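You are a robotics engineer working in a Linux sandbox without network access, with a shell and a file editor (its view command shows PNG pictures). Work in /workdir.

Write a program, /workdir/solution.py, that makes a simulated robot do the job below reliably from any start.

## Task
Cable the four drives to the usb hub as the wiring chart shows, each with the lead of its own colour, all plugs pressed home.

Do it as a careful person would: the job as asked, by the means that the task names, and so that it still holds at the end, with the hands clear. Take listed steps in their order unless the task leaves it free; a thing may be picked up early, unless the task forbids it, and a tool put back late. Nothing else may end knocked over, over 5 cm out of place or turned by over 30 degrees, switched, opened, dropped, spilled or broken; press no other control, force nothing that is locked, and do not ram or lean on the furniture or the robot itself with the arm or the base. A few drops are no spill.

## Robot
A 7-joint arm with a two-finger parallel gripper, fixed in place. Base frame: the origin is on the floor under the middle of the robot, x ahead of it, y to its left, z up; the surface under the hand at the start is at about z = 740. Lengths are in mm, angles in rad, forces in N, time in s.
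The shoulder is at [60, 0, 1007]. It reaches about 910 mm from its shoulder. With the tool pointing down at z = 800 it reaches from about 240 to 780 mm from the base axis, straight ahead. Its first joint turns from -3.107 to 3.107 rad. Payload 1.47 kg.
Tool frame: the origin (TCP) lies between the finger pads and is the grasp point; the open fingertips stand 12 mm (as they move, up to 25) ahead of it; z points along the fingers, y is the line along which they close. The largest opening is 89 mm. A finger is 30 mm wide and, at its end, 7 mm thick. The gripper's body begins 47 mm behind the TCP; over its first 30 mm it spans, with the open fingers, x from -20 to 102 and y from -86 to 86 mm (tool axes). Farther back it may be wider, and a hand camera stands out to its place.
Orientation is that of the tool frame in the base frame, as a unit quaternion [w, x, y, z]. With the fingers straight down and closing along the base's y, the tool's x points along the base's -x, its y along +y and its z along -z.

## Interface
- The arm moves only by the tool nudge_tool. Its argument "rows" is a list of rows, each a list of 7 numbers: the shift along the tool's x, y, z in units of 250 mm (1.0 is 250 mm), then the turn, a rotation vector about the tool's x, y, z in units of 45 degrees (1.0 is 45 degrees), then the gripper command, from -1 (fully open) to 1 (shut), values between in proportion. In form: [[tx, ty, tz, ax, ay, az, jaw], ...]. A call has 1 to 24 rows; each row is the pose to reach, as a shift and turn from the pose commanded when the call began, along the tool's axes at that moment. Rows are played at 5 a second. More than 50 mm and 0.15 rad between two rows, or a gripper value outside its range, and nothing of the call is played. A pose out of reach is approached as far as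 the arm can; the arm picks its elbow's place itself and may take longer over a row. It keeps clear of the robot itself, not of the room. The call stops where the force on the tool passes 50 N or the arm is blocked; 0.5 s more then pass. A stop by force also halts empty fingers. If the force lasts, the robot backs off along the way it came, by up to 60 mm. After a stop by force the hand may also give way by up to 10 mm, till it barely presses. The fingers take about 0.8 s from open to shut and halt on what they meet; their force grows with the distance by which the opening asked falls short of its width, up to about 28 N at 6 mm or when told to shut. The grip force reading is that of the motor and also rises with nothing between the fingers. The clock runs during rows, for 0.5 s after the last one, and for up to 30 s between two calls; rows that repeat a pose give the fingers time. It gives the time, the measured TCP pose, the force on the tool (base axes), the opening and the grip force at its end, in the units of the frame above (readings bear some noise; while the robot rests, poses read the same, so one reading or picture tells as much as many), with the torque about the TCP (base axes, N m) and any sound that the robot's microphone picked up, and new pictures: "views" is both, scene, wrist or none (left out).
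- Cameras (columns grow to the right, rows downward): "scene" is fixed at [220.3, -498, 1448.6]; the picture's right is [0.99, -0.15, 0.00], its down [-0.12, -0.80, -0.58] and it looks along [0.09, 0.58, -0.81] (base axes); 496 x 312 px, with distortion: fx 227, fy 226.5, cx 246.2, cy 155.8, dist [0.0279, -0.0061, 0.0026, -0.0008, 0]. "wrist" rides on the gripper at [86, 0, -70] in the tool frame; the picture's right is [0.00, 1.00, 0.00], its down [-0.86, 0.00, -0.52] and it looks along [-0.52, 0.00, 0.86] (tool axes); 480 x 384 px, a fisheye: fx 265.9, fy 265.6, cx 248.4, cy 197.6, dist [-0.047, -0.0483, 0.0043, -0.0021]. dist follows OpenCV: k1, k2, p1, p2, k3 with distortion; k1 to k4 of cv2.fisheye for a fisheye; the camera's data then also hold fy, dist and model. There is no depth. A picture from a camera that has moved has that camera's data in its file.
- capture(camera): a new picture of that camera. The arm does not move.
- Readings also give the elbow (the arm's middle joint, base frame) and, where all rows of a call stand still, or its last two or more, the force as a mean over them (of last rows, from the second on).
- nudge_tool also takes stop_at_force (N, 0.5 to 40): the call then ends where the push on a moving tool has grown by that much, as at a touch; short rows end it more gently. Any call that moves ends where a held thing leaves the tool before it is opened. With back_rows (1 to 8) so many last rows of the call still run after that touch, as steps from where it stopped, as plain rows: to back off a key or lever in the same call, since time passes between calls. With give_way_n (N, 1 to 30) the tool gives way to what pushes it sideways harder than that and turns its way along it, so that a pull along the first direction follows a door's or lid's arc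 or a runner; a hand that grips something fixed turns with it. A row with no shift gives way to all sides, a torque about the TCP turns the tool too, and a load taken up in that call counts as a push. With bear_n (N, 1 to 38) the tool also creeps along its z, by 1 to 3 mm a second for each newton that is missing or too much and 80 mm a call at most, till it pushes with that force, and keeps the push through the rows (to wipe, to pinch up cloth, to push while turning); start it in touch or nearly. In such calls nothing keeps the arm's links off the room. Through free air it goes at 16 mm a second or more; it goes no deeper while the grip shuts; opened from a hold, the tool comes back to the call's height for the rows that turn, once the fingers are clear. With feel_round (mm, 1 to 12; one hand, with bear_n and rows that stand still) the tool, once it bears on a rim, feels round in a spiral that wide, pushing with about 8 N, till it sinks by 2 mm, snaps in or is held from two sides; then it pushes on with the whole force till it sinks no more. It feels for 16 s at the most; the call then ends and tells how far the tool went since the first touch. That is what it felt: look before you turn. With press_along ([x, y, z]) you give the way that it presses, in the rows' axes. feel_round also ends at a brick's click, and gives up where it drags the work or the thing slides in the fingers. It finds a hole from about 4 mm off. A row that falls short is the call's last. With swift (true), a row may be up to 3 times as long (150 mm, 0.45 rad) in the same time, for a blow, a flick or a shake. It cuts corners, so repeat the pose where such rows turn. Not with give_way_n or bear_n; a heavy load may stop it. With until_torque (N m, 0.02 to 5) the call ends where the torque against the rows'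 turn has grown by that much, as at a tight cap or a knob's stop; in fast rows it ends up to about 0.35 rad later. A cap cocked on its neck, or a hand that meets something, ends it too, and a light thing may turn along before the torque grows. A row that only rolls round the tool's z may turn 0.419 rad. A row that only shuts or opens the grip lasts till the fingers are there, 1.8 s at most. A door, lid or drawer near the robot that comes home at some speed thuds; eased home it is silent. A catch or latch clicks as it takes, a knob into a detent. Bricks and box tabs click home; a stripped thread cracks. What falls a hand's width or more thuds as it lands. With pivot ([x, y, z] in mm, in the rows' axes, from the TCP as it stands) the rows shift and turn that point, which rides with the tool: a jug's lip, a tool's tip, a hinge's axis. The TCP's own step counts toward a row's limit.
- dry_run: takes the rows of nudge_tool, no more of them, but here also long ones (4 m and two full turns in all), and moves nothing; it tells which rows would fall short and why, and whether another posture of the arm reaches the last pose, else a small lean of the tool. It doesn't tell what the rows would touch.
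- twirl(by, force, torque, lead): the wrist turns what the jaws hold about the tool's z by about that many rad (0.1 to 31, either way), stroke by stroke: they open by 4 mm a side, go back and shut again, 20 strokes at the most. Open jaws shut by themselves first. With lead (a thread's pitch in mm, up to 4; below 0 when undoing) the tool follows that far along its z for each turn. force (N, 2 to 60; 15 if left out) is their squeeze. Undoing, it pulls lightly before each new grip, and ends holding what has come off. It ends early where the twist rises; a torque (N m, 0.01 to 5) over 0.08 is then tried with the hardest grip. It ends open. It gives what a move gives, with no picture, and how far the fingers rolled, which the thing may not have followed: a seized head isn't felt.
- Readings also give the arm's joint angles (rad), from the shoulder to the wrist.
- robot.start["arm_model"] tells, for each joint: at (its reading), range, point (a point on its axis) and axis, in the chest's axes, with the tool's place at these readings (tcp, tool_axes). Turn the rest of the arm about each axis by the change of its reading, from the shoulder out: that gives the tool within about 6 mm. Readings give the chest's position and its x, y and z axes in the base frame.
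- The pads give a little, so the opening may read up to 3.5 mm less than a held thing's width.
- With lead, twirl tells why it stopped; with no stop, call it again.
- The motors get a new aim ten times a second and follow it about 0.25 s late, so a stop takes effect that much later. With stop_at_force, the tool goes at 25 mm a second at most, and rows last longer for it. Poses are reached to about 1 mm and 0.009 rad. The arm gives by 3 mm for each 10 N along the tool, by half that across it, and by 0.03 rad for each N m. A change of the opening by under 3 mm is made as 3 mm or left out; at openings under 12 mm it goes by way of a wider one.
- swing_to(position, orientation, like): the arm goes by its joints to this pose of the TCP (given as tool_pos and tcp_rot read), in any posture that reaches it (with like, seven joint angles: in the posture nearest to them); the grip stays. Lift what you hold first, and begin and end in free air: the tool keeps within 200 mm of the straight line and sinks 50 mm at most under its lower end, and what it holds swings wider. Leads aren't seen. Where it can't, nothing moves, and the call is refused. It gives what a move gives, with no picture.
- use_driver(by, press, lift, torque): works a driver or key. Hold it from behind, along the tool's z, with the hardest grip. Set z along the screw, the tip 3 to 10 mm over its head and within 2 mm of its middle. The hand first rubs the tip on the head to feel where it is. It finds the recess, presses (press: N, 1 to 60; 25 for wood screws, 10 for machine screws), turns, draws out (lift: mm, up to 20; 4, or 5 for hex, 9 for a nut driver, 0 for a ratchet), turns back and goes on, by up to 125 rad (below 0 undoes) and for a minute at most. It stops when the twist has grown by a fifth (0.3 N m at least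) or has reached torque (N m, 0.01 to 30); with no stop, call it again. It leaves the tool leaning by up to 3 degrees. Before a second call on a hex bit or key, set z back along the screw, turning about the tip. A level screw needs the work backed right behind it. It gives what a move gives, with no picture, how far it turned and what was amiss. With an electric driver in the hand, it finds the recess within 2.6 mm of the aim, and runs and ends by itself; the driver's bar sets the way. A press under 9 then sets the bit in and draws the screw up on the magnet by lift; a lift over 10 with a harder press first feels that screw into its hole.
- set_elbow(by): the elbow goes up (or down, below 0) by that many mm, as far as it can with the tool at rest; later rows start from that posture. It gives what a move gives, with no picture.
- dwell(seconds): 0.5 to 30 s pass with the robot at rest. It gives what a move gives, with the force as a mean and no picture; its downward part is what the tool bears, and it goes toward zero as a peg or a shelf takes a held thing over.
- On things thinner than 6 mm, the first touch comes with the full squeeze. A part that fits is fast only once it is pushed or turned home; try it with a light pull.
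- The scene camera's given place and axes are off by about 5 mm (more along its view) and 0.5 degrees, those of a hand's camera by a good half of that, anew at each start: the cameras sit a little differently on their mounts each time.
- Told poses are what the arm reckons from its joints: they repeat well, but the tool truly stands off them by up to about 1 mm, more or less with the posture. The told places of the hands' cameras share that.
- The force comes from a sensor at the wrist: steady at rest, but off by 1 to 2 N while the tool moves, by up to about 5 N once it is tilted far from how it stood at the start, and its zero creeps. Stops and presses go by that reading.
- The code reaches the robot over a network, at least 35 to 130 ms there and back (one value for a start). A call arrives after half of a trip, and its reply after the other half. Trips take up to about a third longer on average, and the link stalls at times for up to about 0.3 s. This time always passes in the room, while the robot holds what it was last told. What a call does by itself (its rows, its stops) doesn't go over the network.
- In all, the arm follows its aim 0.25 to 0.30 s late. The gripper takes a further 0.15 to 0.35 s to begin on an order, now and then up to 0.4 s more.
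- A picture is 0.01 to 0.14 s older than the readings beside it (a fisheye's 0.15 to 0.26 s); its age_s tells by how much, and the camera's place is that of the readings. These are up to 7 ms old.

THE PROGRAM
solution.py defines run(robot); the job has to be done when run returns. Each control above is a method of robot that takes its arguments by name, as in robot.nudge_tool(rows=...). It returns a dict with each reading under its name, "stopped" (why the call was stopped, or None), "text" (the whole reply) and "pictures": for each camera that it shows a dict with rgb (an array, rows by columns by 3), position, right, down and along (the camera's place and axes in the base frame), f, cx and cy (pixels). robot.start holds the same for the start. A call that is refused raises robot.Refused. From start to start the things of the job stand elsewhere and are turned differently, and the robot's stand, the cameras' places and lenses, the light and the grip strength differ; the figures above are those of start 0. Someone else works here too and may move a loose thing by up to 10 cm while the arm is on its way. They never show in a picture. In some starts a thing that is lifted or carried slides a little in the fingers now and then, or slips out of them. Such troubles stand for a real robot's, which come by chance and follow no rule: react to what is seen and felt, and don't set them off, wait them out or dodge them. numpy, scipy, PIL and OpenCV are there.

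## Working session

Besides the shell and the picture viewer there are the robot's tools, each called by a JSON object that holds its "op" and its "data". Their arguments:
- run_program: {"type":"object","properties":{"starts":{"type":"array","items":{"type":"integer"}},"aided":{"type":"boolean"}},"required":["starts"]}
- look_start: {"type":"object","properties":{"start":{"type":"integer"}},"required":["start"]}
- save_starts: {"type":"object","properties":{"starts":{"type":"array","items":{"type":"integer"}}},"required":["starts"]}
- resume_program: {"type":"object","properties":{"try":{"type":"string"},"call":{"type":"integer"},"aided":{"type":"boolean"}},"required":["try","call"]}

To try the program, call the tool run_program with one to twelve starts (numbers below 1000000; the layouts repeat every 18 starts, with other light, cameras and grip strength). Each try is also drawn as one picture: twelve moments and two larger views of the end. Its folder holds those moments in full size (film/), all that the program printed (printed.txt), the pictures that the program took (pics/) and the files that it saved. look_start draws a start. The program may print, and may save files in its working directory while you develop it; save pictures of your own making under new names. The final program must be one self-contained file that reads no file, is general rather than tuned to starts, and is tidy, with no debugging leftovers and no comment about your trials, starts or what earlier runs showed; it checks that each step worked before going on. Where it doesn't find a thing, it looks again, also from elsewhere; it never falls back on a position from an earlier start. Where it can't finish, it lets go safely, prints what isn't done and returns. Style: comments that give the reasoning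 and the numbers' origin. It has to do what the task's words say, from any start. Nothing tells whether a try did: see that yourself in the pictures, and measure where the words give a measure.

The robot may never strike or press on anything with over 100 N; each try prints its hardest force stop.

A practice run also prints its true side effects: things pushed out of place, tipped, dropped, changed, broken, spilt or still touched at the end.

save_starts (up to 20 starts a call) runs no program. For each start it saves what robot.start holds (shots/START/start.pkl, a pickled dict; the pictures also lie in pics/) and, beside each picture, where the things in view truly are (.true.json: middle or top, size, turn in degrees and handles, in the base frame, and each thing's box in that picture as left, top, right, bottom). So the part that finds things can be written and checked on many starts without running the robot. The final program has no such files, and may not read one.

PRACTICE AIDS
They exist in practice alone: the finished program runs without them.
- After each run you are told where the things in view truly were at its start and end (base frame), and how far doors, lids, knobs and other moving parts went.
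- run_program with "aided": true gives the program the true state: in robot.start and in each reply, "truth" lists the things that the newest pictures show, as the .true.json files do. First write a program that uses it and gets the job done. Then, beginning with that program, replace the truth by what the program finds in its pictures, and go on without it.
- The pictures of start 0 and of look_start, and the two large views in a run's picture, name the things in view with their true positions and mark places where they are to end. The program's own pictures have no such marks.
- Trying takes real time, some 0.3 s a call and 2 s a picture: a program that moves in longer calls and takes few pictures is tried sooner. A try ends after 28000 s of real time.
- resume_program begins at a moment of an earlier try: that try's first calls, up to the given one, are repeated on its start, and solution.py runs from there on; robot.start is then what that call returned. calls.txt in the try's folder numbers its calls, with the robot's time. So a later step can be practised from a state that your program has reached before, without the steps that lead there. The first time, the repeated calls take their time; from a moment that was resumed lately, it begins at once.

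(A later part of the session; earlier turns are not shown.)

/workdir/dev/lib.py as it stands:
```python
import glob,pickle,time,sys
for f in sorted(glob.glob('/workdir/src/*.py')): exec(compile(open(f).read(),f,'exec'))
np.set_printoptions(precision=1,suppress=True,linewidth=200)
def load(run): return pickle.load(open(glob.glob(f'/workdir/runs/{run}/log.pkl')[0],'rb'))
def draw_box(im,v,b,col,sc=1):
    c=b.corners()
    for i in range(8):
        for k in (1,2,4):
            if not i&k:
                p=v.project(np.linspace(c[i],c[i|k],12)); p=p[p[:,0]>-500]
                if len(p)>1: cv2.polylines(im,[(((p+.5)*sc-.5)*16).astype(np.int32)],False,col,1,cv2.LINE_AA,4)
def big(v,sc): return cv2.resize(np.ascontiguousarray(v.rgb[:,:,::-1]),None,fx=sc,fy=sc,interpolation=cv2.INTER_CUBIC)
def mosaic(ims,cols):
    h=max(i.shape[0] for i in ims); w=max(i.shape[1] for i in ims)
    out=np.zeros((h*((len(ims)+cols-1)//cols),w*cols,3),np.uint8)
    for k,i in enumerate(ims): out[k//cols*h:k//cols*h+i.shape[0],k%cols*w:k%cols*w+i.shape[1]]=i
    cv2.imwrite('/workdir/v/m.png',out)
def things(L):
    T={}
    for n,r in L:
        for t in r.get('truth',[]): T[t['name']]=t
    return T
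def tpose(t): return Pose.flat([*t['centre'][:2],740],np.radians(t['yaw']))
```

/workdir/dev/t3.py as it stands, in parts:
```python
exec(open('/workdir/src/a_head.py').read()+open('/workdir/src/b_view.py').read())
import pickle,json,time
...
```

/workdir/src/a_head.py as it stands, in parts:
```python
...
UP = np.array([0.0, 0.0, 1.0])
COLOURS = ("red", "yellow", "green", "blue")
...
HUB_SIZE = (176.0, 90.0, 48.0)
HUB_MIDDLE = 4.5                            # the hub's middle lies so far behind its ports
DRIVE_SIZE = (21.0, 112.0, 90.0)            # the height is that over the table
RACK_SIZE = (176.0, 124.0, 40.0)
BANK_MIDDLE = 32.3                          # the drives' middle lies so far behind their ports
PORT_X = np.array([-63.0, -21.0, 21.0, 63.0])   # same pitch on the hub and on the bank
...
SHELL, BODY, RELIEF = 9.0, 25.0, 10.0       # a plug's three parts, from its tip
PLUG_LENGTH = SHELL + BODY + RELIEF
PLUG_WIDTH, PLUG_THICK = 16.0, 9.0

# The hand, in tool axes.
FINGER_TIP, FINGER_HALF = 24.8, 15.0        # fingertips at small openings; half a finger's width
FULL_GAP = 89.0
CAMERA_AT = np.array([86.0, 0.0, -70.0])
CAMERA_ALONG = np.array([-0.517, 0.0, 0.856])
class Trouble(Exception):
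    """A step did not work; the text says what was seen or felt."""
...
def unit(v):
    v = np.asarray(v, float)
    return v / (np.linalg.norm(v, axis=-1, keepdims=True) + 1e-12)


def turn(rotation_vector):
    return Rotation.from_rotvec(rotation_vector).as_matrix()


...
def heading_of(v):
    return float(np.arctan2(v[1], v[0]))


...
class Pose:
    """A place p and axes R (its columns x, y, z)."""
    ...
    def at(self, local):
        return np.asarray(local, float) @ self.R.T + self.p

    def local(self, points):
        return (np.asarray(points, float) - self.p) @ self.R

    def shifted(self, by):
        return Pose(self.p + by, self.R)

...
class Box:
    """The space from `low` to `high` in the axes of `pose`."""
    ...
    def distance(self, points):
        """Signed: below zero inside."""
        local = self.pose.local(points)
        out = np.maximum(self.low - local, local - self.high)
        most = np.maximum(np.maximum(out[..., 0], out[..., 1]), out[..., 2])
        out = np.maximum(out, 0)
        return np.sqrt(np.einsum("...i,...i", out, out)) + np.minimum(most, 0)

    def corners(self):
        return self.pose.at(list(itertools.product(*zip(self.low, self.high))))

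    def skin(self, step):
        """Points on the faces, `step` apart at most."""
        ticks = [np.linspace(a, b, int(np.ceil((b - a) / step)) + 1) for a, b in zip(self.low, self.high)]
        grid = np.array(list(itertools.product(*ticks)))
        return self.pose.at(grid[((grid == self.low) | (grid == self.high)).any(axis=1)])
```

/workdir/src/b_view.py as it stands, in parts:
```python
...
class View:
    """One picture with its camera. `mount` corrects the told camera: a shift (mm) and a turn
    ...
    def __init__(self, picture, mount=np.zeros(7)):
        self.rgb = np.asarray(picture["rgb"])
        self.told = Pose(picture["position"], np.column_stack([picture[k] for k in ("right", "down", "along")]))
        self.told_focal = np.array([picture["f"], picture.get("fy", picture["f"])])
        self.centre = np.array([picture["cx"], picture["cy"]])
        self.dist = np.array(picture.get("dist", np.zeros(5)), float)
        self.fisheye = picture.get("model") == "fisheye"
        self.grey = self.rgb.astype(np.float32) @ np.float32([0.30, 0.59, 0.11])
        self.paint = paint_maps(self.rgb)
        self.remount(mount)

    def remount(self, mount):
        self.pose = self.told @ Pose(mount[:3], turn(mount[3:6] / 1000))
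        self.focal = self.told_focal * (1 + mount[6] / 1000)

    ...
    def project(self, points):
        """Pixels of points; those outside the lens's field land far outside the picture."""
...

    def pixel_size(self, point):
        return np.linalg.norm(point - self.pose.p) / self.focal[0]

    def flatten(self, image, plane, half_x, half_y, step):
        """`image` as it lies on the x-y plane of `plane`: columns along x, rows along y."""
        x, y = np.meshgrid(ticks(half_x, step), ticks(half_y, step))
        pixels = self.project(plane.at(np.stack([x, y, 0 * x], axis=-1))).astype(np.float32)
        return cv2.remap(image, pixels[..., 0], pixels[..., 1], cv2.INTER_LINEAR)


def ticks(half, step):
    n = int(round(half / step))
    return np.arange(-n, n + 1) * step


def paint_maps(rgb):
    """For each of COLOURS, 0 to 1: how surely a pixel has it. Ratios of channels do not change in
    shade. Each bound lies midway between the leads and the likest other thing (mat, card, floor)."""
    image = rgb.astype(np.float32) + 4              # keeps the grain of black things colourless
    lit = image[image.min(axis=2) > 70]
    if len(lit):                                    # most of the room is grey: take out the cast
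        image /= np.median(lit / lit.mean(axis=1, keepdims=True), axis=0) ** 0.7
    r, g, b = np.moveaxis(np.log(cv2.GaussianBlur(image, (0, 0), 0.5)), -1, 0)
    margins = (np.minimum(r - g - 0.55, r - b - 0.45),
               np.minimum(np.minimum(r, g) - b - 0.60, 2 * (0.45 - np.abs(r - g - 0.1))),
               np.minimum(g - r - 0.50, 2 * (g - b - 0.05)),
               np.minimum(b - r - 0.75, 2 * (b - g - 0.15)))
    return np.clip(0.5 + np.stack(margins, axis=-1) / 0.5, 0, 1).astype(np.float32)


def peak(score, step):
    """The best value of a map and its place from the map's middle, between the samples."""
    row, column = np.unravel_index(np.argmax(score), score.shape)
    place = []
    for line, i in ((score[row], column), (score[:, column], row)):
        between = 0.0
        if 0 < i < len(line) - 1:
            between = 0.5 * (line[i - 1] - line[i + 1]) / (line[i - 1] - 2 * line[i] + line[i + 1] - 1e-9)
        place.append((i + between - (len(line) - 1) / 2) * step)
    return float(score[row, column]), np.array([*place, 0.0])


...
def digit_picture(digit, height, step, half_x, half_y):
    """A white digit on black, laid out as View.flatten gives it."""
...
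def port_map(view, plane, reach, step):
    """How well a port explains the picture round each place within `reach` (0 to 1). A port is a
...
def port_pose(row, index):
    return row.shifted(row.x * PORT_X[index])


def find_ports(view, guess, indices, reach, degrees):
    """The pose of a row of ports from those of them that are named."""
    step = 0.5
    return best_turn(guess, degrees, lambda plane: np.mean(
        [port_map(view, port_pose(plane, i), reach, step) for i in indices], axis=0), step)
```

View /workdir/v/m.png

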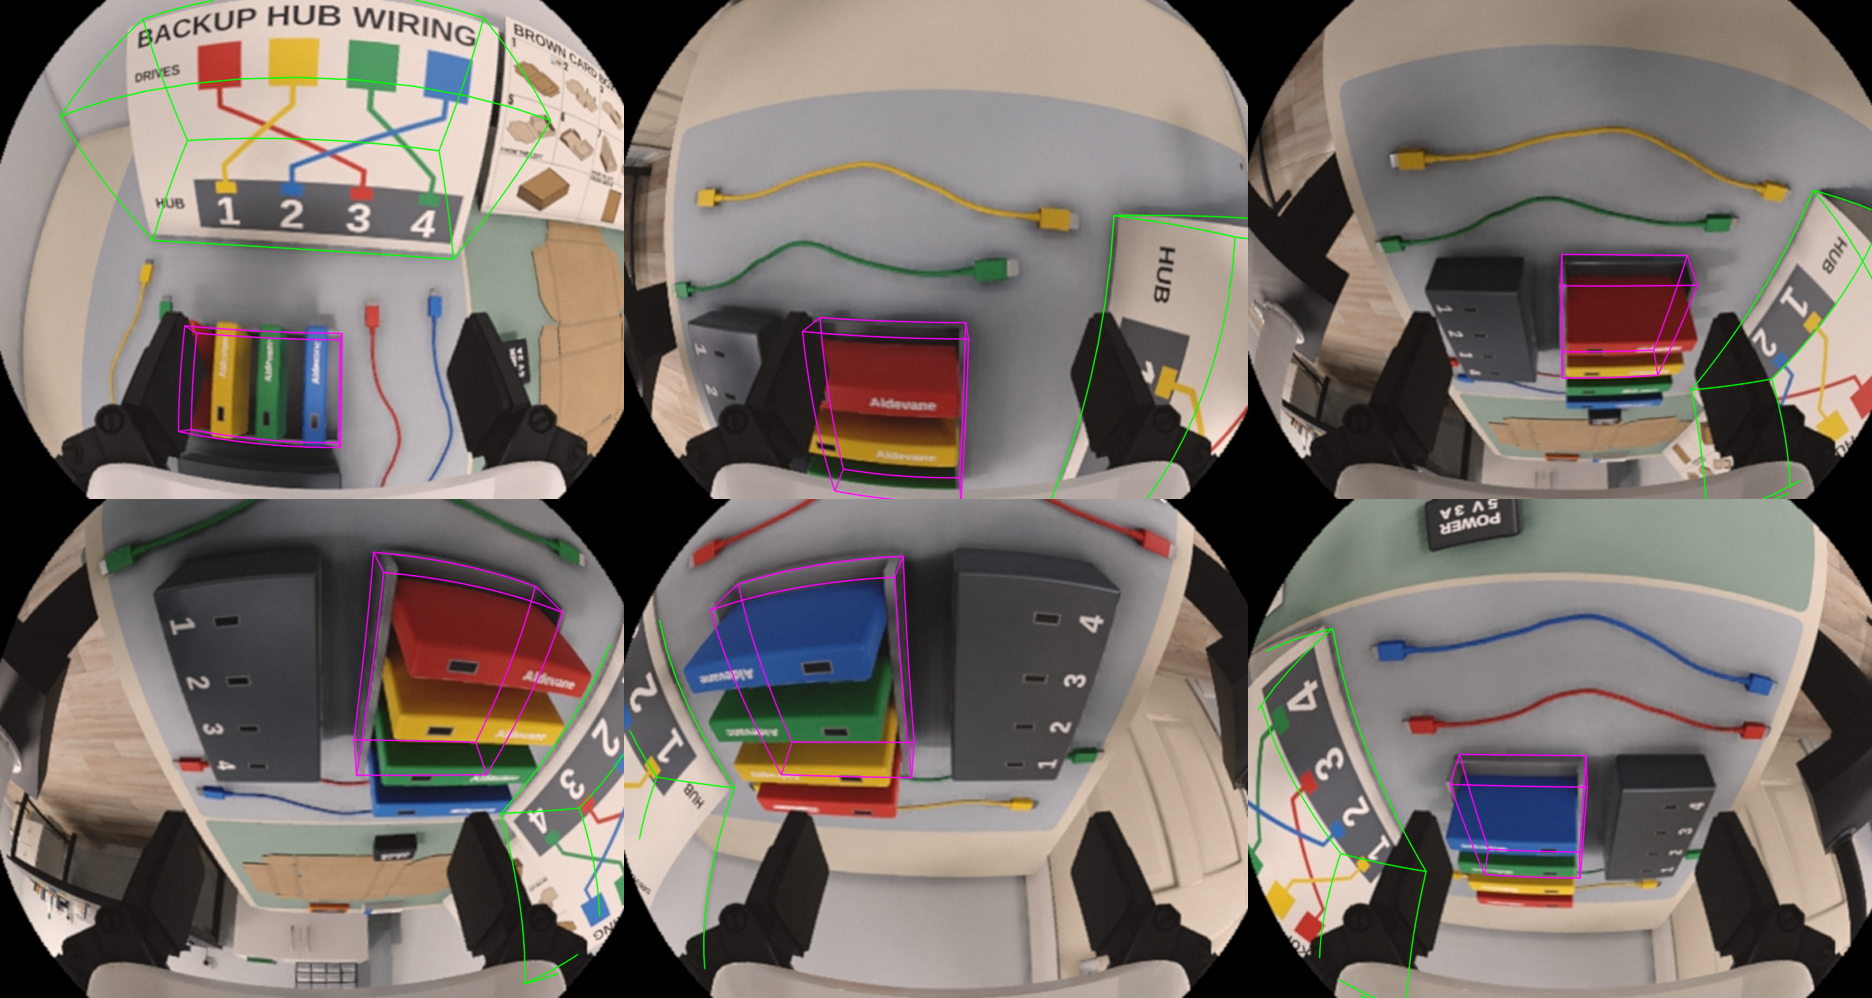

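```bash
cd /workdir && python3 - <<'E'
s=open('src/b_view.py').read()
i=s.index("def paint_maps"); j=s.index("def peak")
s=s[:i]+'''def colour_maps(rgb):
    """Two maps for each of COLOURS: how surely a pixel has that paint (0 to 1), and whether it may
    be cable. Both go by ratios of channels, which do not change in shade."""
    image = rgb.astype(np.float32) + 4              # keeps the grain of black things colourless
    lit = image[::3, ::3][image[::3, ::3].min(axis=2) > 70]
    if len(lit):                                    # most of the room is grey: take out the cast
        image /= np.median(lit / lit.mean(axis=1, keepdims=True), axis=0) ** 0.7
    r, g, b = np.moveaxis(np.log(cv2.GaussianBlur(image, (0, 0), 0.5)), -1, 0)
    # Each bound lies midway between the plugs and the likest other thing (mat, card, floor).
    margins = (np.minimum(r - g - 0.55, r - b - 0.45),
               np.minimum(np.minimum(r, g) - b - 0.60, 2 * (0.45 - np.abs(r - g - 0.1))),
               np.minimum(g - r - 0.50, 2 * (g - b - 0.05)),
               np.minimum(b - r - 0.75, 2 * (b - g - 0.15)))
    paint = np.clip(0.5 + np.stack(margins, axis=-1) / 0.5, 0, 1).astype(np.float32)
    # A cable is so thin that blur pales it: it counts where it is more tinted than its surroundings.
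    tint = (r - (g + b) / 2) + 0.866j * (g - b)
    around = [cv2.medianBlur(np.uint8(np.clip(128 + 100 * part, 0, 255)), 21) / 100 - 1.28
              for part in (tint.real, tint.imag)]
    extra = tint - around[0] - 1j * around[1]
    cable = []
    for hue in np.radians([0, 50, 140, 215]):
        own, added = tint * np.exp(-1j * hue), extra * np.exp(-1j * hue)
        cable.append((own.real > 0.15) & (added.real > 0.22) & (np.abs(np.angle(added)) < 0.43))
    return paint, (np.stack(cable, axis=-1) & (rgb.max(axis=2) > 35)[..., None]) | (paint > 0.5)


'''+s[j:]
s=s.replace("self.paint = paint_maps(self.rgb)","self.paint, self.cable = colour_maps(self.rgb)\n        self.depth = self.alike = None              # see Bench.shade")
s=s.replace('''    def pixel_size(self''','''    def lookup(self, points):
        """Row and column of each point, and whether the camera has a free sight of it."""
        pixels = np.rint(self.project(points)).astype(int)
        inside = np.clip(pixels, 0, np.array(self.grey.shape[::-1]) - 1)
        row, column = inside[..., 1], inside[..., 0]
        nearer = np.linalg.norm(points - self.pose.p, axis=-1) < self.depth[row, column]
        return row, column, nearer & (pixels == inside).all(axis=-1)

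    def pixel_size(self''')
open('src/b_view.py','w').write(s)
s=open('src/a_head.py').read()
i=s.index("    def skin")
s=s[:i]+'''    def range_from(self, eye, rays, grown):
        """How far each ray goes till it meets the box, made larger by `grown` (inf: it misses)."""
        start, way = self.pose.local(eye), (rays @ self.pose.R).T + 1e-12
        a, b = (self.low - grown - start)[:, None] / way, (self.high + grown - start)[:, None] / way
        enter, leave = np.minimum(a, b).max(axis=0), np.maximum(a, b).min(axis=0)
        return np.where((enter < leave) & (enter > 0), enter, np.inf)


def hand_balls(gap):
    """The hand as balls (x, y, z, radius) in tool axes; the first FINGER_BALLS are the fingers."""
    def pair(xs, y, zs, radius):
        return [(x, side * y, z, radius) for x in xs for z in zs for side in (-1, 1)]

    return np.array(pair((-11.5, -4, 4, 11.5), gap / 2 + 3.5, (21.3, 13), 3.5)
                    + pair((-9, 0, 9), gap / 2 + 6, (2, -9), 6.5)
                    + pair((-7, 7), gap / 2 + 12, (-21,), 11) + pair((-6, 6), gap / 2 + 26, (-38,), 12)   # knuckles
                    + pair((-12, 12), 46, (-55,), 8) + pair((0,), 14, (-67,), 21) + pair((0,), 40, (-67,), 21)
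                    + pair((0,), 24, (-110,), 38) + [(0, 0, z, 43) for z in (-155, -200, -245)]          # wrist
                    + pair((86,), 10, (-72,), 21) + [(65, 0, -110, 16)])                                 # camera


FINGER_BALLS = 28


'''
s=s.replace("PLUG_WIDTH, PLUG_THICK = 16.0, 9.0\n","""PLUG_WIDTH, PLUG_THICK = 16.0, 9.0
# A plug's axes start at its tip: x is the way it points, y its width, z its thickness.
PLUG_MIDDLE = np.array([-SHELL - BODY / 2, 0.0, 0.0])
PLUG_TAIL = np.array([-PLUG_LENGTH, 0.0, 0.0])
CABLE_RADIUS = 2.0
""")
open('src/a_head.py','w').write(s)
E
cat > src/c_bench.py <<'E'
# ---------------------------------------------------------------- what is on the table

def sight_ports(view, row, indices, reach):
    """{index: place} of those ports of a row that the view shows clearly within `reach`."""
    _, row = find_ports(view, row, indices, reach, [0])
    seen = {}
    for i in indices:
        port = port_pose(row, i)
        score, place = peak(port_map(view, port, 2.5, 0.25), 0.25)
        if score > 0.55 and np.abs(place).max() < 2.3:      # plain surfaces and print score under 0.4
            seen[i] = port.at(place)
    return seen


def calibrate(views, rows):
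    """Fit the camera's mount, the two rows of ports and the table's height to views from several
    sides. Gives these and the median miss in pixels."""
    sightings = [(view, name, sight_ports(view, row, range(4), 12)) for view in views for name, row in rows.items()]
    sightings = [(view, name, list(seen), view.project(list(seen.values()))) for view, name, seen in sightings if seen]
    if len(sightings) < 6:
        raise Trouble("too few ports were seen to calibrate the camera")

    def rows_of(x):
        return {name: Pose.flat(row.p + [*x[8 + 3 * k:10 + 3 * k], x[7]], heading_of(row.x) + x[10 + 3 * k] / 100)
                for k, (name, row) in enumerate(rows.items())}

    def misses(x):
        now = rows_of(x)
        for view in views:
            view.remount(x[:7])
        gaps = [view.project(now[name].p + np.outer(PORT_X[indices], now[name].x)) - pixels
                for view, name, indices, pixels in sightings]
        return np.r_[np.concatenate(gaps).ravel(), x[:7] / [10, 10, 10, 20, 20, 20, 20]]    # told: a few mm, mrad

    fit = least_squares(misses, np.zeros(14), loss="soft_l1", f_scale=0.5)
    return fit.x[:7], rows_of(fit.x), float(np.median(np.abs(misses(fit.x)[:-7])))


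def blobs(view, colour, radius):
    """Rays to the middles of the colour's patches that a disc of `radius` pixels fits in."""
    mask = view.paint[..., colour] > 0.5
    if view.alike is not None:
        mask &= ~view.alike[..., colour]
    core = cv2.distanceTransform(mask.astype(np.uint8), cv2.DIST_L2, 5) >= radius
    _, _, _, middles = cv2.connectedComponentsWithStats(cv2.dilate(core.astype(np.uint8), np.ones((3, 3))))
    return view.rays(middles[1:])


def crossings(views, colour, radius, miss):
    """Places where rays to the colour's patches in two views pass within `miss` of each other."""
    found = []
    for (a, rays_a), (b, rays_b) in itertools.combinations([(v.pose.p, blobs(v, colour, radius(v))) for v in views], 2):
        for u, v in itertools.product(rays_a, rays_b):
            s, t = np.linalg.lstsq(np.column_stack([u, -v]), b - a, rcond=None)[0]
            apart = np.linalg.norm(a + s * u - b - t * v)
            if apart < miss and min(s, t) > 60:
                found.append((apart, (a + s * u + b + t * v) / 2))
    return [place for _, place in sorted(found, key=lambda f: f[0])]


def read_chart(views, bank):
    """The chart's box, and for each colour the index of its hub port. Each colour's line runs from
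    a square (the drive) down to a tab, which stands over the number of its port."""
    tabs, squares = [], []
    for colour in range(4):
        marks = [p for p in crossings(views, colour, lambda view: 3.3, 4)
                 if bank.local(p)[1] > 140 and abs(bank.local(p)[0]) < 280 and bank.local(p)[2] > -55]
        if len(marks) < 2:
            raise Trouble(f"the chart's {COLOURS[colour]} line was not seen")
        tabs.append(min(marks, key=lambda p: p[2]))
        squares.append(max(marks, key=lambda p: p[2]))
    tabs, squares = np.array(tabs), np.array(squares)
    across = np.linalg.svd((tabs - tabs.mean(axis=0)) * [1, 1, 0])[2][0]
    across *= np.sign(across @ bank.x)
    normal = unit(np.cross(across, np.median(squares, axis=0) - np.median(tabs, axis=0)))
    sheet = Pose(tabs.mean(axis=0), np.column_stack([across, np.cross(normal, across), normal]))
    digits = [digit_picture(d, 36, 2.0, 20, 24) for d in (1, 2, 3, 4)]      # 36 mm high, 31 under the tabs
    likeness = np.array([[max(cv2.matchTemplate(view.flatten(view.grey, Pose(tab - 31 * sheet.y, sheet.R), 30, 34, 2.0),
                                                digit, cv2.TM_CCOEFF_NORMED).max() for view in views)
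                          for digit in digits] for tab in tabs])
    ports = max(itertools.permutations(range(4)), key=lambda order: likeness[range(4), order].sum())
    if likeness[range(4), ports].min() < 0.4 or np.ptp(tabs[:, 2]) > 25:
        raise Trouble("the chart's numbers could not be read")
    DBG('chart', likeness.round(2).tolist(), sheet.p, sheet.y)
    return Box((-240, -85, -10), (180, 245, 0), sheet), list(ports)         # the board, from the tabs' middle


def outline_distance(view, plug, pixels):
    """How far (in pixels) each pixel lies outside the outline of the plug's coloured parts."""
    body = Box((-SHELL - BODY, -PLUG_WIDTH / 2, -PLUG_THICK / 2), (-SHELL, PLUG_WIDTH / 2, PLUG_THICK / 2), plug)
    spots = view.project(np.vstack([body.corners(), plug.at([PLUG_MIDDLE, PLUG_TAIL - [2, 0, 0]])]))
    hull = spots[cv2.convexHull(spots[:8].astype(np.float32), returnPoints=False)[:, 0]]
    outward = unit(np.roll(hull, -1, axis=0) - hull)[:, ::-1] * [1, -1]
    to_body = (outward @ pixels.T - (outward * hull).sum(axis=1, keepdims=True)).max(axis=0)
    a, along = spots[8], spots[9] - spots[8]
    share = np.clip((pixels - a) @ along / (along @ along + 1e-9), 0, 1)
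    to_relief = np.hypot(*(pixels - a - np.outer(share, along)).T) - 2.7 / view.pixel_size(plug.p)
    return np.minimum(to_body, to_relief)


class PlugFit:
    """Matches a plug's outline to the paint round one place in several views."""

    def __init__(self, views, colour, place):
        self.windows = []
        for view in views:
            size = view.pixel_size(place)
            offsets = ticks(30 / size, max(1, int(1.2 / size)))
            pixels = np.rint(view.project(place)) + np.stack(np.meshgrid(offsets, offsets), axis=-1).reshape(-1, 2)
            pixels = pixels[((pixels >= 0) & (pixels < view.grey.shape[::-1])).all(axis=1)]
            column, row = pixels.astype(int).T
            paint = view.paint[row, column, colour]
            covered = (paint < 0.5) & np.delete(view.cable[row, column], colour, axis=1).any(axis=1)
            telling = ((view.depth[row, column] > np.linalg.norm(place - view.pose.p))
                       & ~view.alike[row, column, colour] & ~covered)
            if telling.sum() > 0.15 * len(offsets) ** 2:
                self.windows.append((view, pixels[telling], paint[telling]))

    def _drawn(self, plug, bloat):
        return [np.clip(0.5 + (bloat - outline_distance(view, plug, pixels)) / 2.5, 0, 1)
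                for view, pixels, _ in self.windows]

    def overlaps(self, plug, bloat=0.0):
        """Shared area over joint area, for each view that has either."""
        pairs = [(np.minimum(drawn, paint).sum(), np.maximum(drawn, paint).sum())
                 for drawn, (_, _, paint) in zip(self._drawn(plug, bloat), self.windows)]
        return [shared / joint for shared, joint in pairs if joint > 60] or [0.0]

    def refine(self, plug, shifts, turns):
        """The best pose from shifting along and turning about the given base directions, and its
        overlaps. The last unknown is the blur's bloating of the paint."""
        middle = plug.at(PLUG_MIDDLE)
        shifts, turns = np.reshape(shifts, (-1, 3)), np.reshape(turns, (-1, 3))

        def moved(x):
            R = turn(x[len(shifts):-1] @ turns / 15) @ plug.R
            return Pose(middle + x[:len(shifts)] @ shifts - R @ PLUG_MIDDLE, R)

        def misses(x):
            gaps = [drawn - paint for drawn, (_, _, paint) in zip(self._drawn(moved(x), x[-1]), self.windows)]
            return np.concatenate([*gaps, 0.1 * x[:-1], 1.5 * x[-1:]])

        x = least_squares(misses, np.zeros(len(shifts) + len(turns) + 1), max_nfev=15, ftol=2e-3, x_scale=3.0).x
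        return moved(x), self.overlaps(moved(x), np.clip(x[-1], -1.5, 1.5))


def plug_at(middle, heading, dip=0.0, roll=0.0):
    R = Rotation.from_euler("ZYX", [heading, dip, roll]).as_matrix()
    return Pose(middle - R @ PLUG_MIDDLE, R)


class Bench:
    """What is known of the table and the things on it."""

    def __init__(self, rows):
        self.rows = rows                            # "hub", "bank": the pose of its row of ports
        self.table = rows["hub"].p[2] - HUB_SIZE[2]
        self.port_of = {}                           # "hub", "bank": for each colour its port's index
        self.chart = None
        self.seated = set()                         # (colour, row name)
        self.cables = [np.zeros((0, 3)) for _ in COLOURS]

    @property
    def site(self):
        """Axes on the table under the hub's ports: x to the right, y away from the robot."""
        hub, bank = self.rows["hub"], self.rows["bank"]
        return Pose.flat([*hub.p[:2], self.table], heading_of(hub.x + bank.x))

    def port(self, colour, name):
        return port_pose(self.rows[name], self.port_of[name][colour])

    def drive(self, index):
        w, d, h = DRIVE_SIZE
        return Box((-w / 2, BANK_MIDDLE - d / 2, -h), (w / 2, BANK_MIDDLE + d / 2, 0), port_pose(self.rows["bank"], index))

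    def housings(self):
        (w, d, h), (rack_w, rack_d, rack_h) = HUB_SIZE, RACK_SIZE
        return [Box((-w / 2, HUB_MIDDLE - d / 2, -h), (w / 2, HUB_MIDDLE + d / 2, 0), self.rows["hub"]),
                Box((-rack_w / 2, BANK_MIDDLE - rack_d / 2, -DRIVE_SIZE[2]),
                    (rack_w / 2, BANK_MIDDLE + rack_d / 2, rack_h - DRIVE_SIZE[2]), self.rows["bank"])]

    def solids(self):
        half = np.array([PLUG_THICK, PLUG_WIDTH]) / 2
        plugs = [Box((*-half, 0), (*half, BODY + RELIEF), self.port(*seat)) for seat in self.seated]
        return self.housings() + [self.drive(i) for i in range(4)] + plugs + ([self.chart] if self.chart else [])

    def room(self, points):
        """Distance from each point to the nearest solid thing, the table aside."""
        return np.min([box.distance(points) for box in self.solids()], axis=0)

    def ground(self, point):
        """Height of the surface under a point."""
        tops = [box.pose.p[2] for box in [self.housings()[0]] + [self.drive(i) for i in range(4)]
                if box.distance(np.array([*point[:2], box.pose.p[2] - 5])) < 0]
        return max([self.table] + tops)

    def read_drives(self, view):
        """Which drive has which colour."""
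        shares = np.array([view.flatten(view.paint, self.drive(i).pose.shifted(self.rows["bank"].y * 20), 6, 10, 1.0)
                           .mean(axis=(0, 1)) for i in range(4)])
        self.port_of["bank"] = shares.argmax(axis=0).tolist()
        if sorted(self.port_of["bank"]) != [0, 1, 2, 3]:
            raise Trouble("the drives' colours could not be told apart")

    def shade(self, view, tool, gap):
        """Note in the view how far each pixel sees (depth), and where a drive or the chart has the
        colour of a lead (alike)."""
        height, width = view.grey.shape
        grid = np.stack(np.meshgrid(np.arange(0.5, width, 2), np.arange(0.5, height, 2)), axis=-1)
        rays = view.rays(grid.reshape(-1, 2))

        def reach(boxes, grown):
            ranges = np.min([box.range_from(view.pose.p, rays, grown) for box in boxes], axis=0)
            return np.minimum(ranges, 1e4).astype(np.float32)

        def whole(values):
            return cv2.resize(values.reshape(grid.shape[:2]), (width, height), interpolation=cv2.INTER_NEAREST)

        hand = [Box((-20, -60, -100), (20, 60, -47), tool)]
        for side, (thick, end) in itertools.product((-1, 1), ((7.5, FINGER_TIP), (12, 4), (22, -16), (45, -28))):
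            inner, outer = sorted((side * gap / 2, side * (gap / 2 + thick)))
            hand.append(Box((-FINGER_HALF, inner, -50), (FINGER_HALF, outer, end), tool))
        drives = [reach([self.drive(i)], 2.5) for i in self.port_of["bank"]]
        chart = reach([self.chart], 0)
        depth = np.min([reach(hand, 1) - 8, reach(self.housings(), 1), chart, *drives], axis=0) + 8
        view.depth = whole(depth * (rays @ view.pose.z > np.cos(0.98)))
        view.alike = np.stack([whole(np.minimum(drive, chart)) < 1e3 for drive in drives], axis=-1)

    def trace_cable(self, views, colour):
        """Points of a lead. Each of its pixels is tried at all heights; a height holds where no
        other view sees bare ground there and at least one sees the lead too."""
        heights = self.table + np.arange(CABLE_RADIUS, 250, 2.5)
        masks = [view.cable[..., colour] & ~view.alike[..., colour] & (view.depth > 140) for view in views]
        anything = [cv2.dilate(view.cable.any(axis=2).astype(np.uint8), np.ones((3, 3))) > 0 for view in views]
        found = [np.zeros((0, 3))]
        for view, mask in zip(views, masks):
            inward = cv2.distanceTransform(mask.astype(np.uint8), cv2.DIST_L2, 3)
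            spine = np.argwhere((inward > 1.2) & (inward >= cv2.dilate(inward, np.ones((3, 3)))))
            rays = view.rays(spine[::1 + len(spine) // 400, ::-1])
            rays = rays[rays[:, 2] < -0.3]
            ranges = (heights - view.pose.p[2]) / rays[:, 2:]
            points = view.pose.p + rays[:, None] * ranges[..., None]
            votes = np.where(ranges > 60, 0, -9)
            for other, own, any_colour in zip(views, masks, anything):
                if other is not view:
                    row, column, seen = other.lookup(points)
                    votes += seen * (own[row, column] - 9 * ~any_colour[row, column])
            best = (votes == votes.max(axis=1, keepdims=True)) & (votes > 0)
            first, last = best.argmax(axis=1), len(heights) - 1 - best[:, ::-1].argmax(axis=1)
            lying = best[:, 0] | best[:, 1]
            sure = best.any(axis=1) & (lying | (last - first <= 8))
            found.append(points[np.arange(len(rays)), np.where(lying, 0, (first + last) // 2)][sure])
        points = np.vstack(found)
        return points[cKDTree(points).query_ball_point(points, 6.0, return_length=True) >= 6]    # no stray specks

    def settle(self, fit, plug):
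        """Refine a plug's pose. One that is about flat on the ground is taken as lying so, which
        is surer than the pictures' depth."""
        free, overlaps = fit.refine(plug, np.eye(3), np.eye(3))
        middle = free.at(PLUG_MIDDLE)
        rest = self.ground(middle) + PLUG_THICK / 2
        if middle[2] < rest + 4:
            flat, flat_overlaps = fit.refine(plug_at([*middle[:2], rest], heading_of(free.x)), np.eye(3)[:2], UP)
            if np.mean(flat_overlaps) > np.mean(overlaps) - 0.035:
                return flat, flat_overlaps
        return free, overlaps

    def find_plugs(self, views, colour):
        """The loose plugs of one colour that the views show, the surest first."""
        def radius(view):                           # wider than the cable, thinner than a plug
            return 3.0 * view.focal[0] / (1.15 * (view.pose.p[2] - self.table))

        places = crossings(views, colour, radius, 7)
        for view in views:
            places += [view.pose.p + ray * (self.table + 5 - view.pose.p[2]) / ray[2]
                       for ray in blobs(view, colour, radius(view)) if ray[2] < -0.3]
        tried = [self.port(c, name).p + UP * BODY / 2 for c, name in self.seated if c == colour]
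        found = []
        for place in places:
            x, y, z = self.site.local(place)
            if abs(x) > 420 or not -250 < y < 420 or z < -60 or any(np.linalg.norm(place - p) < 14 for p in tried):
                continue
            fit = PlugFit(views, colour, place)
            starts = [plug_at(place, heading, dip, roll) for heading in np.radians(range(0, 360, 30))
                      for dip, roll in ((0, 0), (0, 1.5), (0.6, 0), (1.2, 0))]
            start = max(starts, key=lambda plug: np.mean(fit.overlaps(plug)))
            if np.mean(fit.overlaps(start)) < 0.4:
                continue
            plug, overlaps = self.settle(fit, start)
            tried.append(place)
            fresh = all(np.linalg.norm(plug.at(PLUG_MIDDLE) - other.at(PLUG_MIDDLE)) > 12 for _, other in found)
            if fresh and len(overlaps) >= 2 and np.mean(overlaps) > 0.62:
                found.append((np.mean(overlaps) + 0.05 * len(overlaps), plug))
            DBG('  plug?', COLOURS[colour], self.site.local(place), np.round(overlaps, 2).tolist())
        return [plug for _, plug in sorted(found, key=lambda f: -f[0])]


E
cat >> dev/lib.py <<'E'
VERB=False
def DBG(*a):
    if VERB: print(*a)
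def toolpose(r): w,*xyz=r['tcp_rot']; return Pose(r['tool_pos'],Rotation.from_quat([*xyz,w]).as_matrix())
def perr(plug,truth,c):
    T=[t for t in truth if t['name']==COLOURS[c]+' usb plug']; m=plug.at([-22,0,0])
    t=min(T,key=lambda t:np.linalg.norm(t['centre']-m))
    return f"{COLOURS[c][0]} d{m-t['centre']} yaw{(np.degrees(heading_of(plug.y))-t['yaw']+90)%180-90:.0f} dip{np.degrees(np.arcsin(-plug.x[2])):.0f}/{90-t['tilt']} roll{np.degrees(np.arcsin(plug.y[2])):.0f}"
E
cat > dev/t5.py <<'E'
exec(open('/workdir/dev/lib.py').read())
ims=[]
for run in ('011_start1','011_start11','011_start17'):
    L=load(run); T=things(L); t=time.time(); V=[View(r['pictures']['wrist']) for n,r in L]; print('views',time.time()-t)
    truth=[t for n,r in L for t in r['truth']]
    H=tpose(T['usb hub']);B=tpose(T['drive bank'])
    rows={'hub':Pose(H.at([2,-3,48]),H.R),'bank':Pose(B.at([2,-30,90]),B.R)}
    side=[v for v in V[3:] if v.pose.p[2]<1011]
    cal=[V[0]]+[v for v in V[3:] if abs(H.local(v.pose.p)[1]-46)<12]
    t=time.time(); mount,rows,miss=calibrate(cal,rows); print(len(cal),mount,miss,H.local(rows['hub'].p),B.local(rows['bank'].p),time.time()-t)
    for v in V: v.remount(mount)
    b=Bench(rows); b.read_drives(V[0]); VERB=True; b.chart,b.port_of['hub']=read_chart(V[1:3],rows['bank']); print(b.port_of); VERB=False
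    C=tpose(T['wiring chart']); print(b.chart.pose.local(C.at([[-210,-96,0],[210,-96,0],[210,92,265]])))
    for s in (-1,1):
        I=[i for i in range(3,len(V)) if H.local(V[i].pose.p)[0]*s>(100 if run=='011_start1' else 160)]; W=[V[i] for i in I]
        t=time.time()
        for i in I: b.shade(V[i],toolpose(L[i][1]),89)
        t1=time.time(); cl=[b.trace_cable(W,c) for c in range(4)]; t2=time.time()
        print(len(W),[perr(p,truth,c) for c in range(4) for p in b.find_plugs(W,c)],np.round([t1-t,t2-t1,time.time()-t2],2))
        im=np.zeros((620,600,3),np.uint8)
        for c,col in zip(cl,[(0,0,255),(0,255,255),(0,255,0),(255,120,0)]):
            for x,y,z in b.site.local(c): cv2.circle(im,(int(x+300),int(330-y)),1,col); cv2.circle(im,(int(x+300),int(615-z)),1,col)
        ims.append(im)
mosaic(ims[::2]+ims[1::2],3)
E
python3 dev/t5.py
```

```text
views 0.3659982681274414
5 [-2.1  1.7 -3.1  0.1  2.2 -8.8  0.7] 0.385800405331878 [ 0.4 -3.8 48.4] [ -0.  -31.7  90.4] 0.2612178325653076
chart [[0.6100000143051147, 0.7799999713897705, 0.8299999833106995, 0.5299999713897705], [0.7799999713897705, 0.7099999785423279, 0.6899999976158142, 0.5099999904632568], [0.7300000190734863, 0.5099999904632568, 0.6399999856948853, 0.7900000214576721], [0.4399999976158142, 0.9300000071525574, 0.6399999856948853, 0.550000011920929]] [458.2 738.5 808.8] [0.4 0.3 0.9]
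{'bank': [0, 1, 2, 3], 'hub': [2, 0, 3, 1]}
[[-248.   -78.    -3.5]
 [ 172.   -78.7   -2.3]
 [ 172.7  245.1  -28.5]]
2 ['g d[-1.5  1.   0.9] yaw-1 dip-0/0 roll0', 'g d[ 1.6 -2.2  0.9] yaw2 dip-0/0 roll0'] [0.1 0.  0.4]
4 ['r d[-1.8 -0.2  0.9] yaw3 dip-0/0 roll0', 'r d[ 1.8 -1.3  0.9] yaw2 dip-0/0 roll0', 'g d[-7.2 -0.3 -7.7] yaw17 dip-5/0 roll69', 'b d[-2.   1.2  0.9] yaw0 dip-0/0 roll0', 'b d[1.8 0.1 0.9] yaw1 dip-0/0 roll0'] [0.3 0.1 1.3]
views 0.421292781829834
5 [ 1.5  2.4 -3.2  4.3  6.6  0.1  1.2] 0.21511123573618818 [ 0.3 -4.1 48.3] [ -0.1 -32.   90.3] 0.2709333896636963
chart [[0.6399999856948853, 0.800000011920929, 0.8500000238418579, 0.550000011920929], [0.8100000023841858, 0.75, 0.75, 0.550000011920929], [0.7300000190734863, 0.550000011920929, 0.6800000071525574, 0.8299999833106995], [0.49000000953674316, 0.9399999976158142, 0.6700000166893005, 0.5699999928474426]] [736.3 159.7 807.9] [0.5 0.  0.9]
{'bank': [0, 1, 2, 3], 'hub': [2, 0, 3, 1]}
[[-244.9  -79.8    0.9]
 [ 175.1  -77.8   -2.4]
 [ 173.3  246.2  -26.7]]
3 ['y d[-0.9  0.4  0.8] yaw0 dip-0/0 roll0', 'y d[ 0.6 -0.7  0.8] yaw1 dip-0/0 roll0', 'g d[-1.5 -0.7  0.8] yaw-0 dip-0/0 roll0', 'g d[1.8 0.1 0.8] yaw1 dip-0/0 roll0'] [0.2 0.1 0.7]
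3 ['r d[ 0.7 -1.   0.8] yaw-0 dip-0/0 roll0', 'r d[-1.7 -1.2  0.8] yaw0 dip-0/0 roll0', 'b d[-1.3 -1.   0.8] yaw-0 dip-0/0 roll0', 'b d[ 0.6 -1.4  0.8] yaw0 dip-0/0 roll0'] [0.2 0.1 0.6]
views 0.35315656661987305
5 [ -1.6   1.5   4.7  -3.    8.  -13.5  -2.6] 0.23510612625650396 [-0.2 -3.9 50.2] [ -1.3 -31.9  92.2] 0.26854825019836426
chart [[0.6000000238418579, 0.7799999713897705, 0.8399999737739563, 0.5199999809265137], [0.8100000023841858, 0.7200000286102295, 0.7400000095367432, 0.5299999713897705], [0.7300000190734863, 0.5400000214576721, 0.6700000166893005, 0.8100000023841858], [0.46000000834465027, 0.9399999976158142, 0.6399999856948853, 0.5600000023841858]] [624.  603.6 813.1] [0.4 0.3 0.9]
{'bank': [0, 1, 2, 3], 'hub': [2, 0, 3, 1]}
[[-247.2  -82.8   -3.5]
 [ 172.8  -82.    -4.8]
 [ 172.1  241.7  -32. ]]
3 ['y d[1.  0.3 2.7] yaw1 dip-0/0 roll0', 'y d[-1.5  0.9  2.7] yaw1 dip-0/0 roll0', 'g d[-0.   0.1  2.7] yaw-0 dip-0/0 roll0'] [0.2 0.1 0.6]
3 ['r d[-1.8 -0.5 -2.6] yaw1 dip-5/0 roll-4'] [0.2 0.1 0.6]
```

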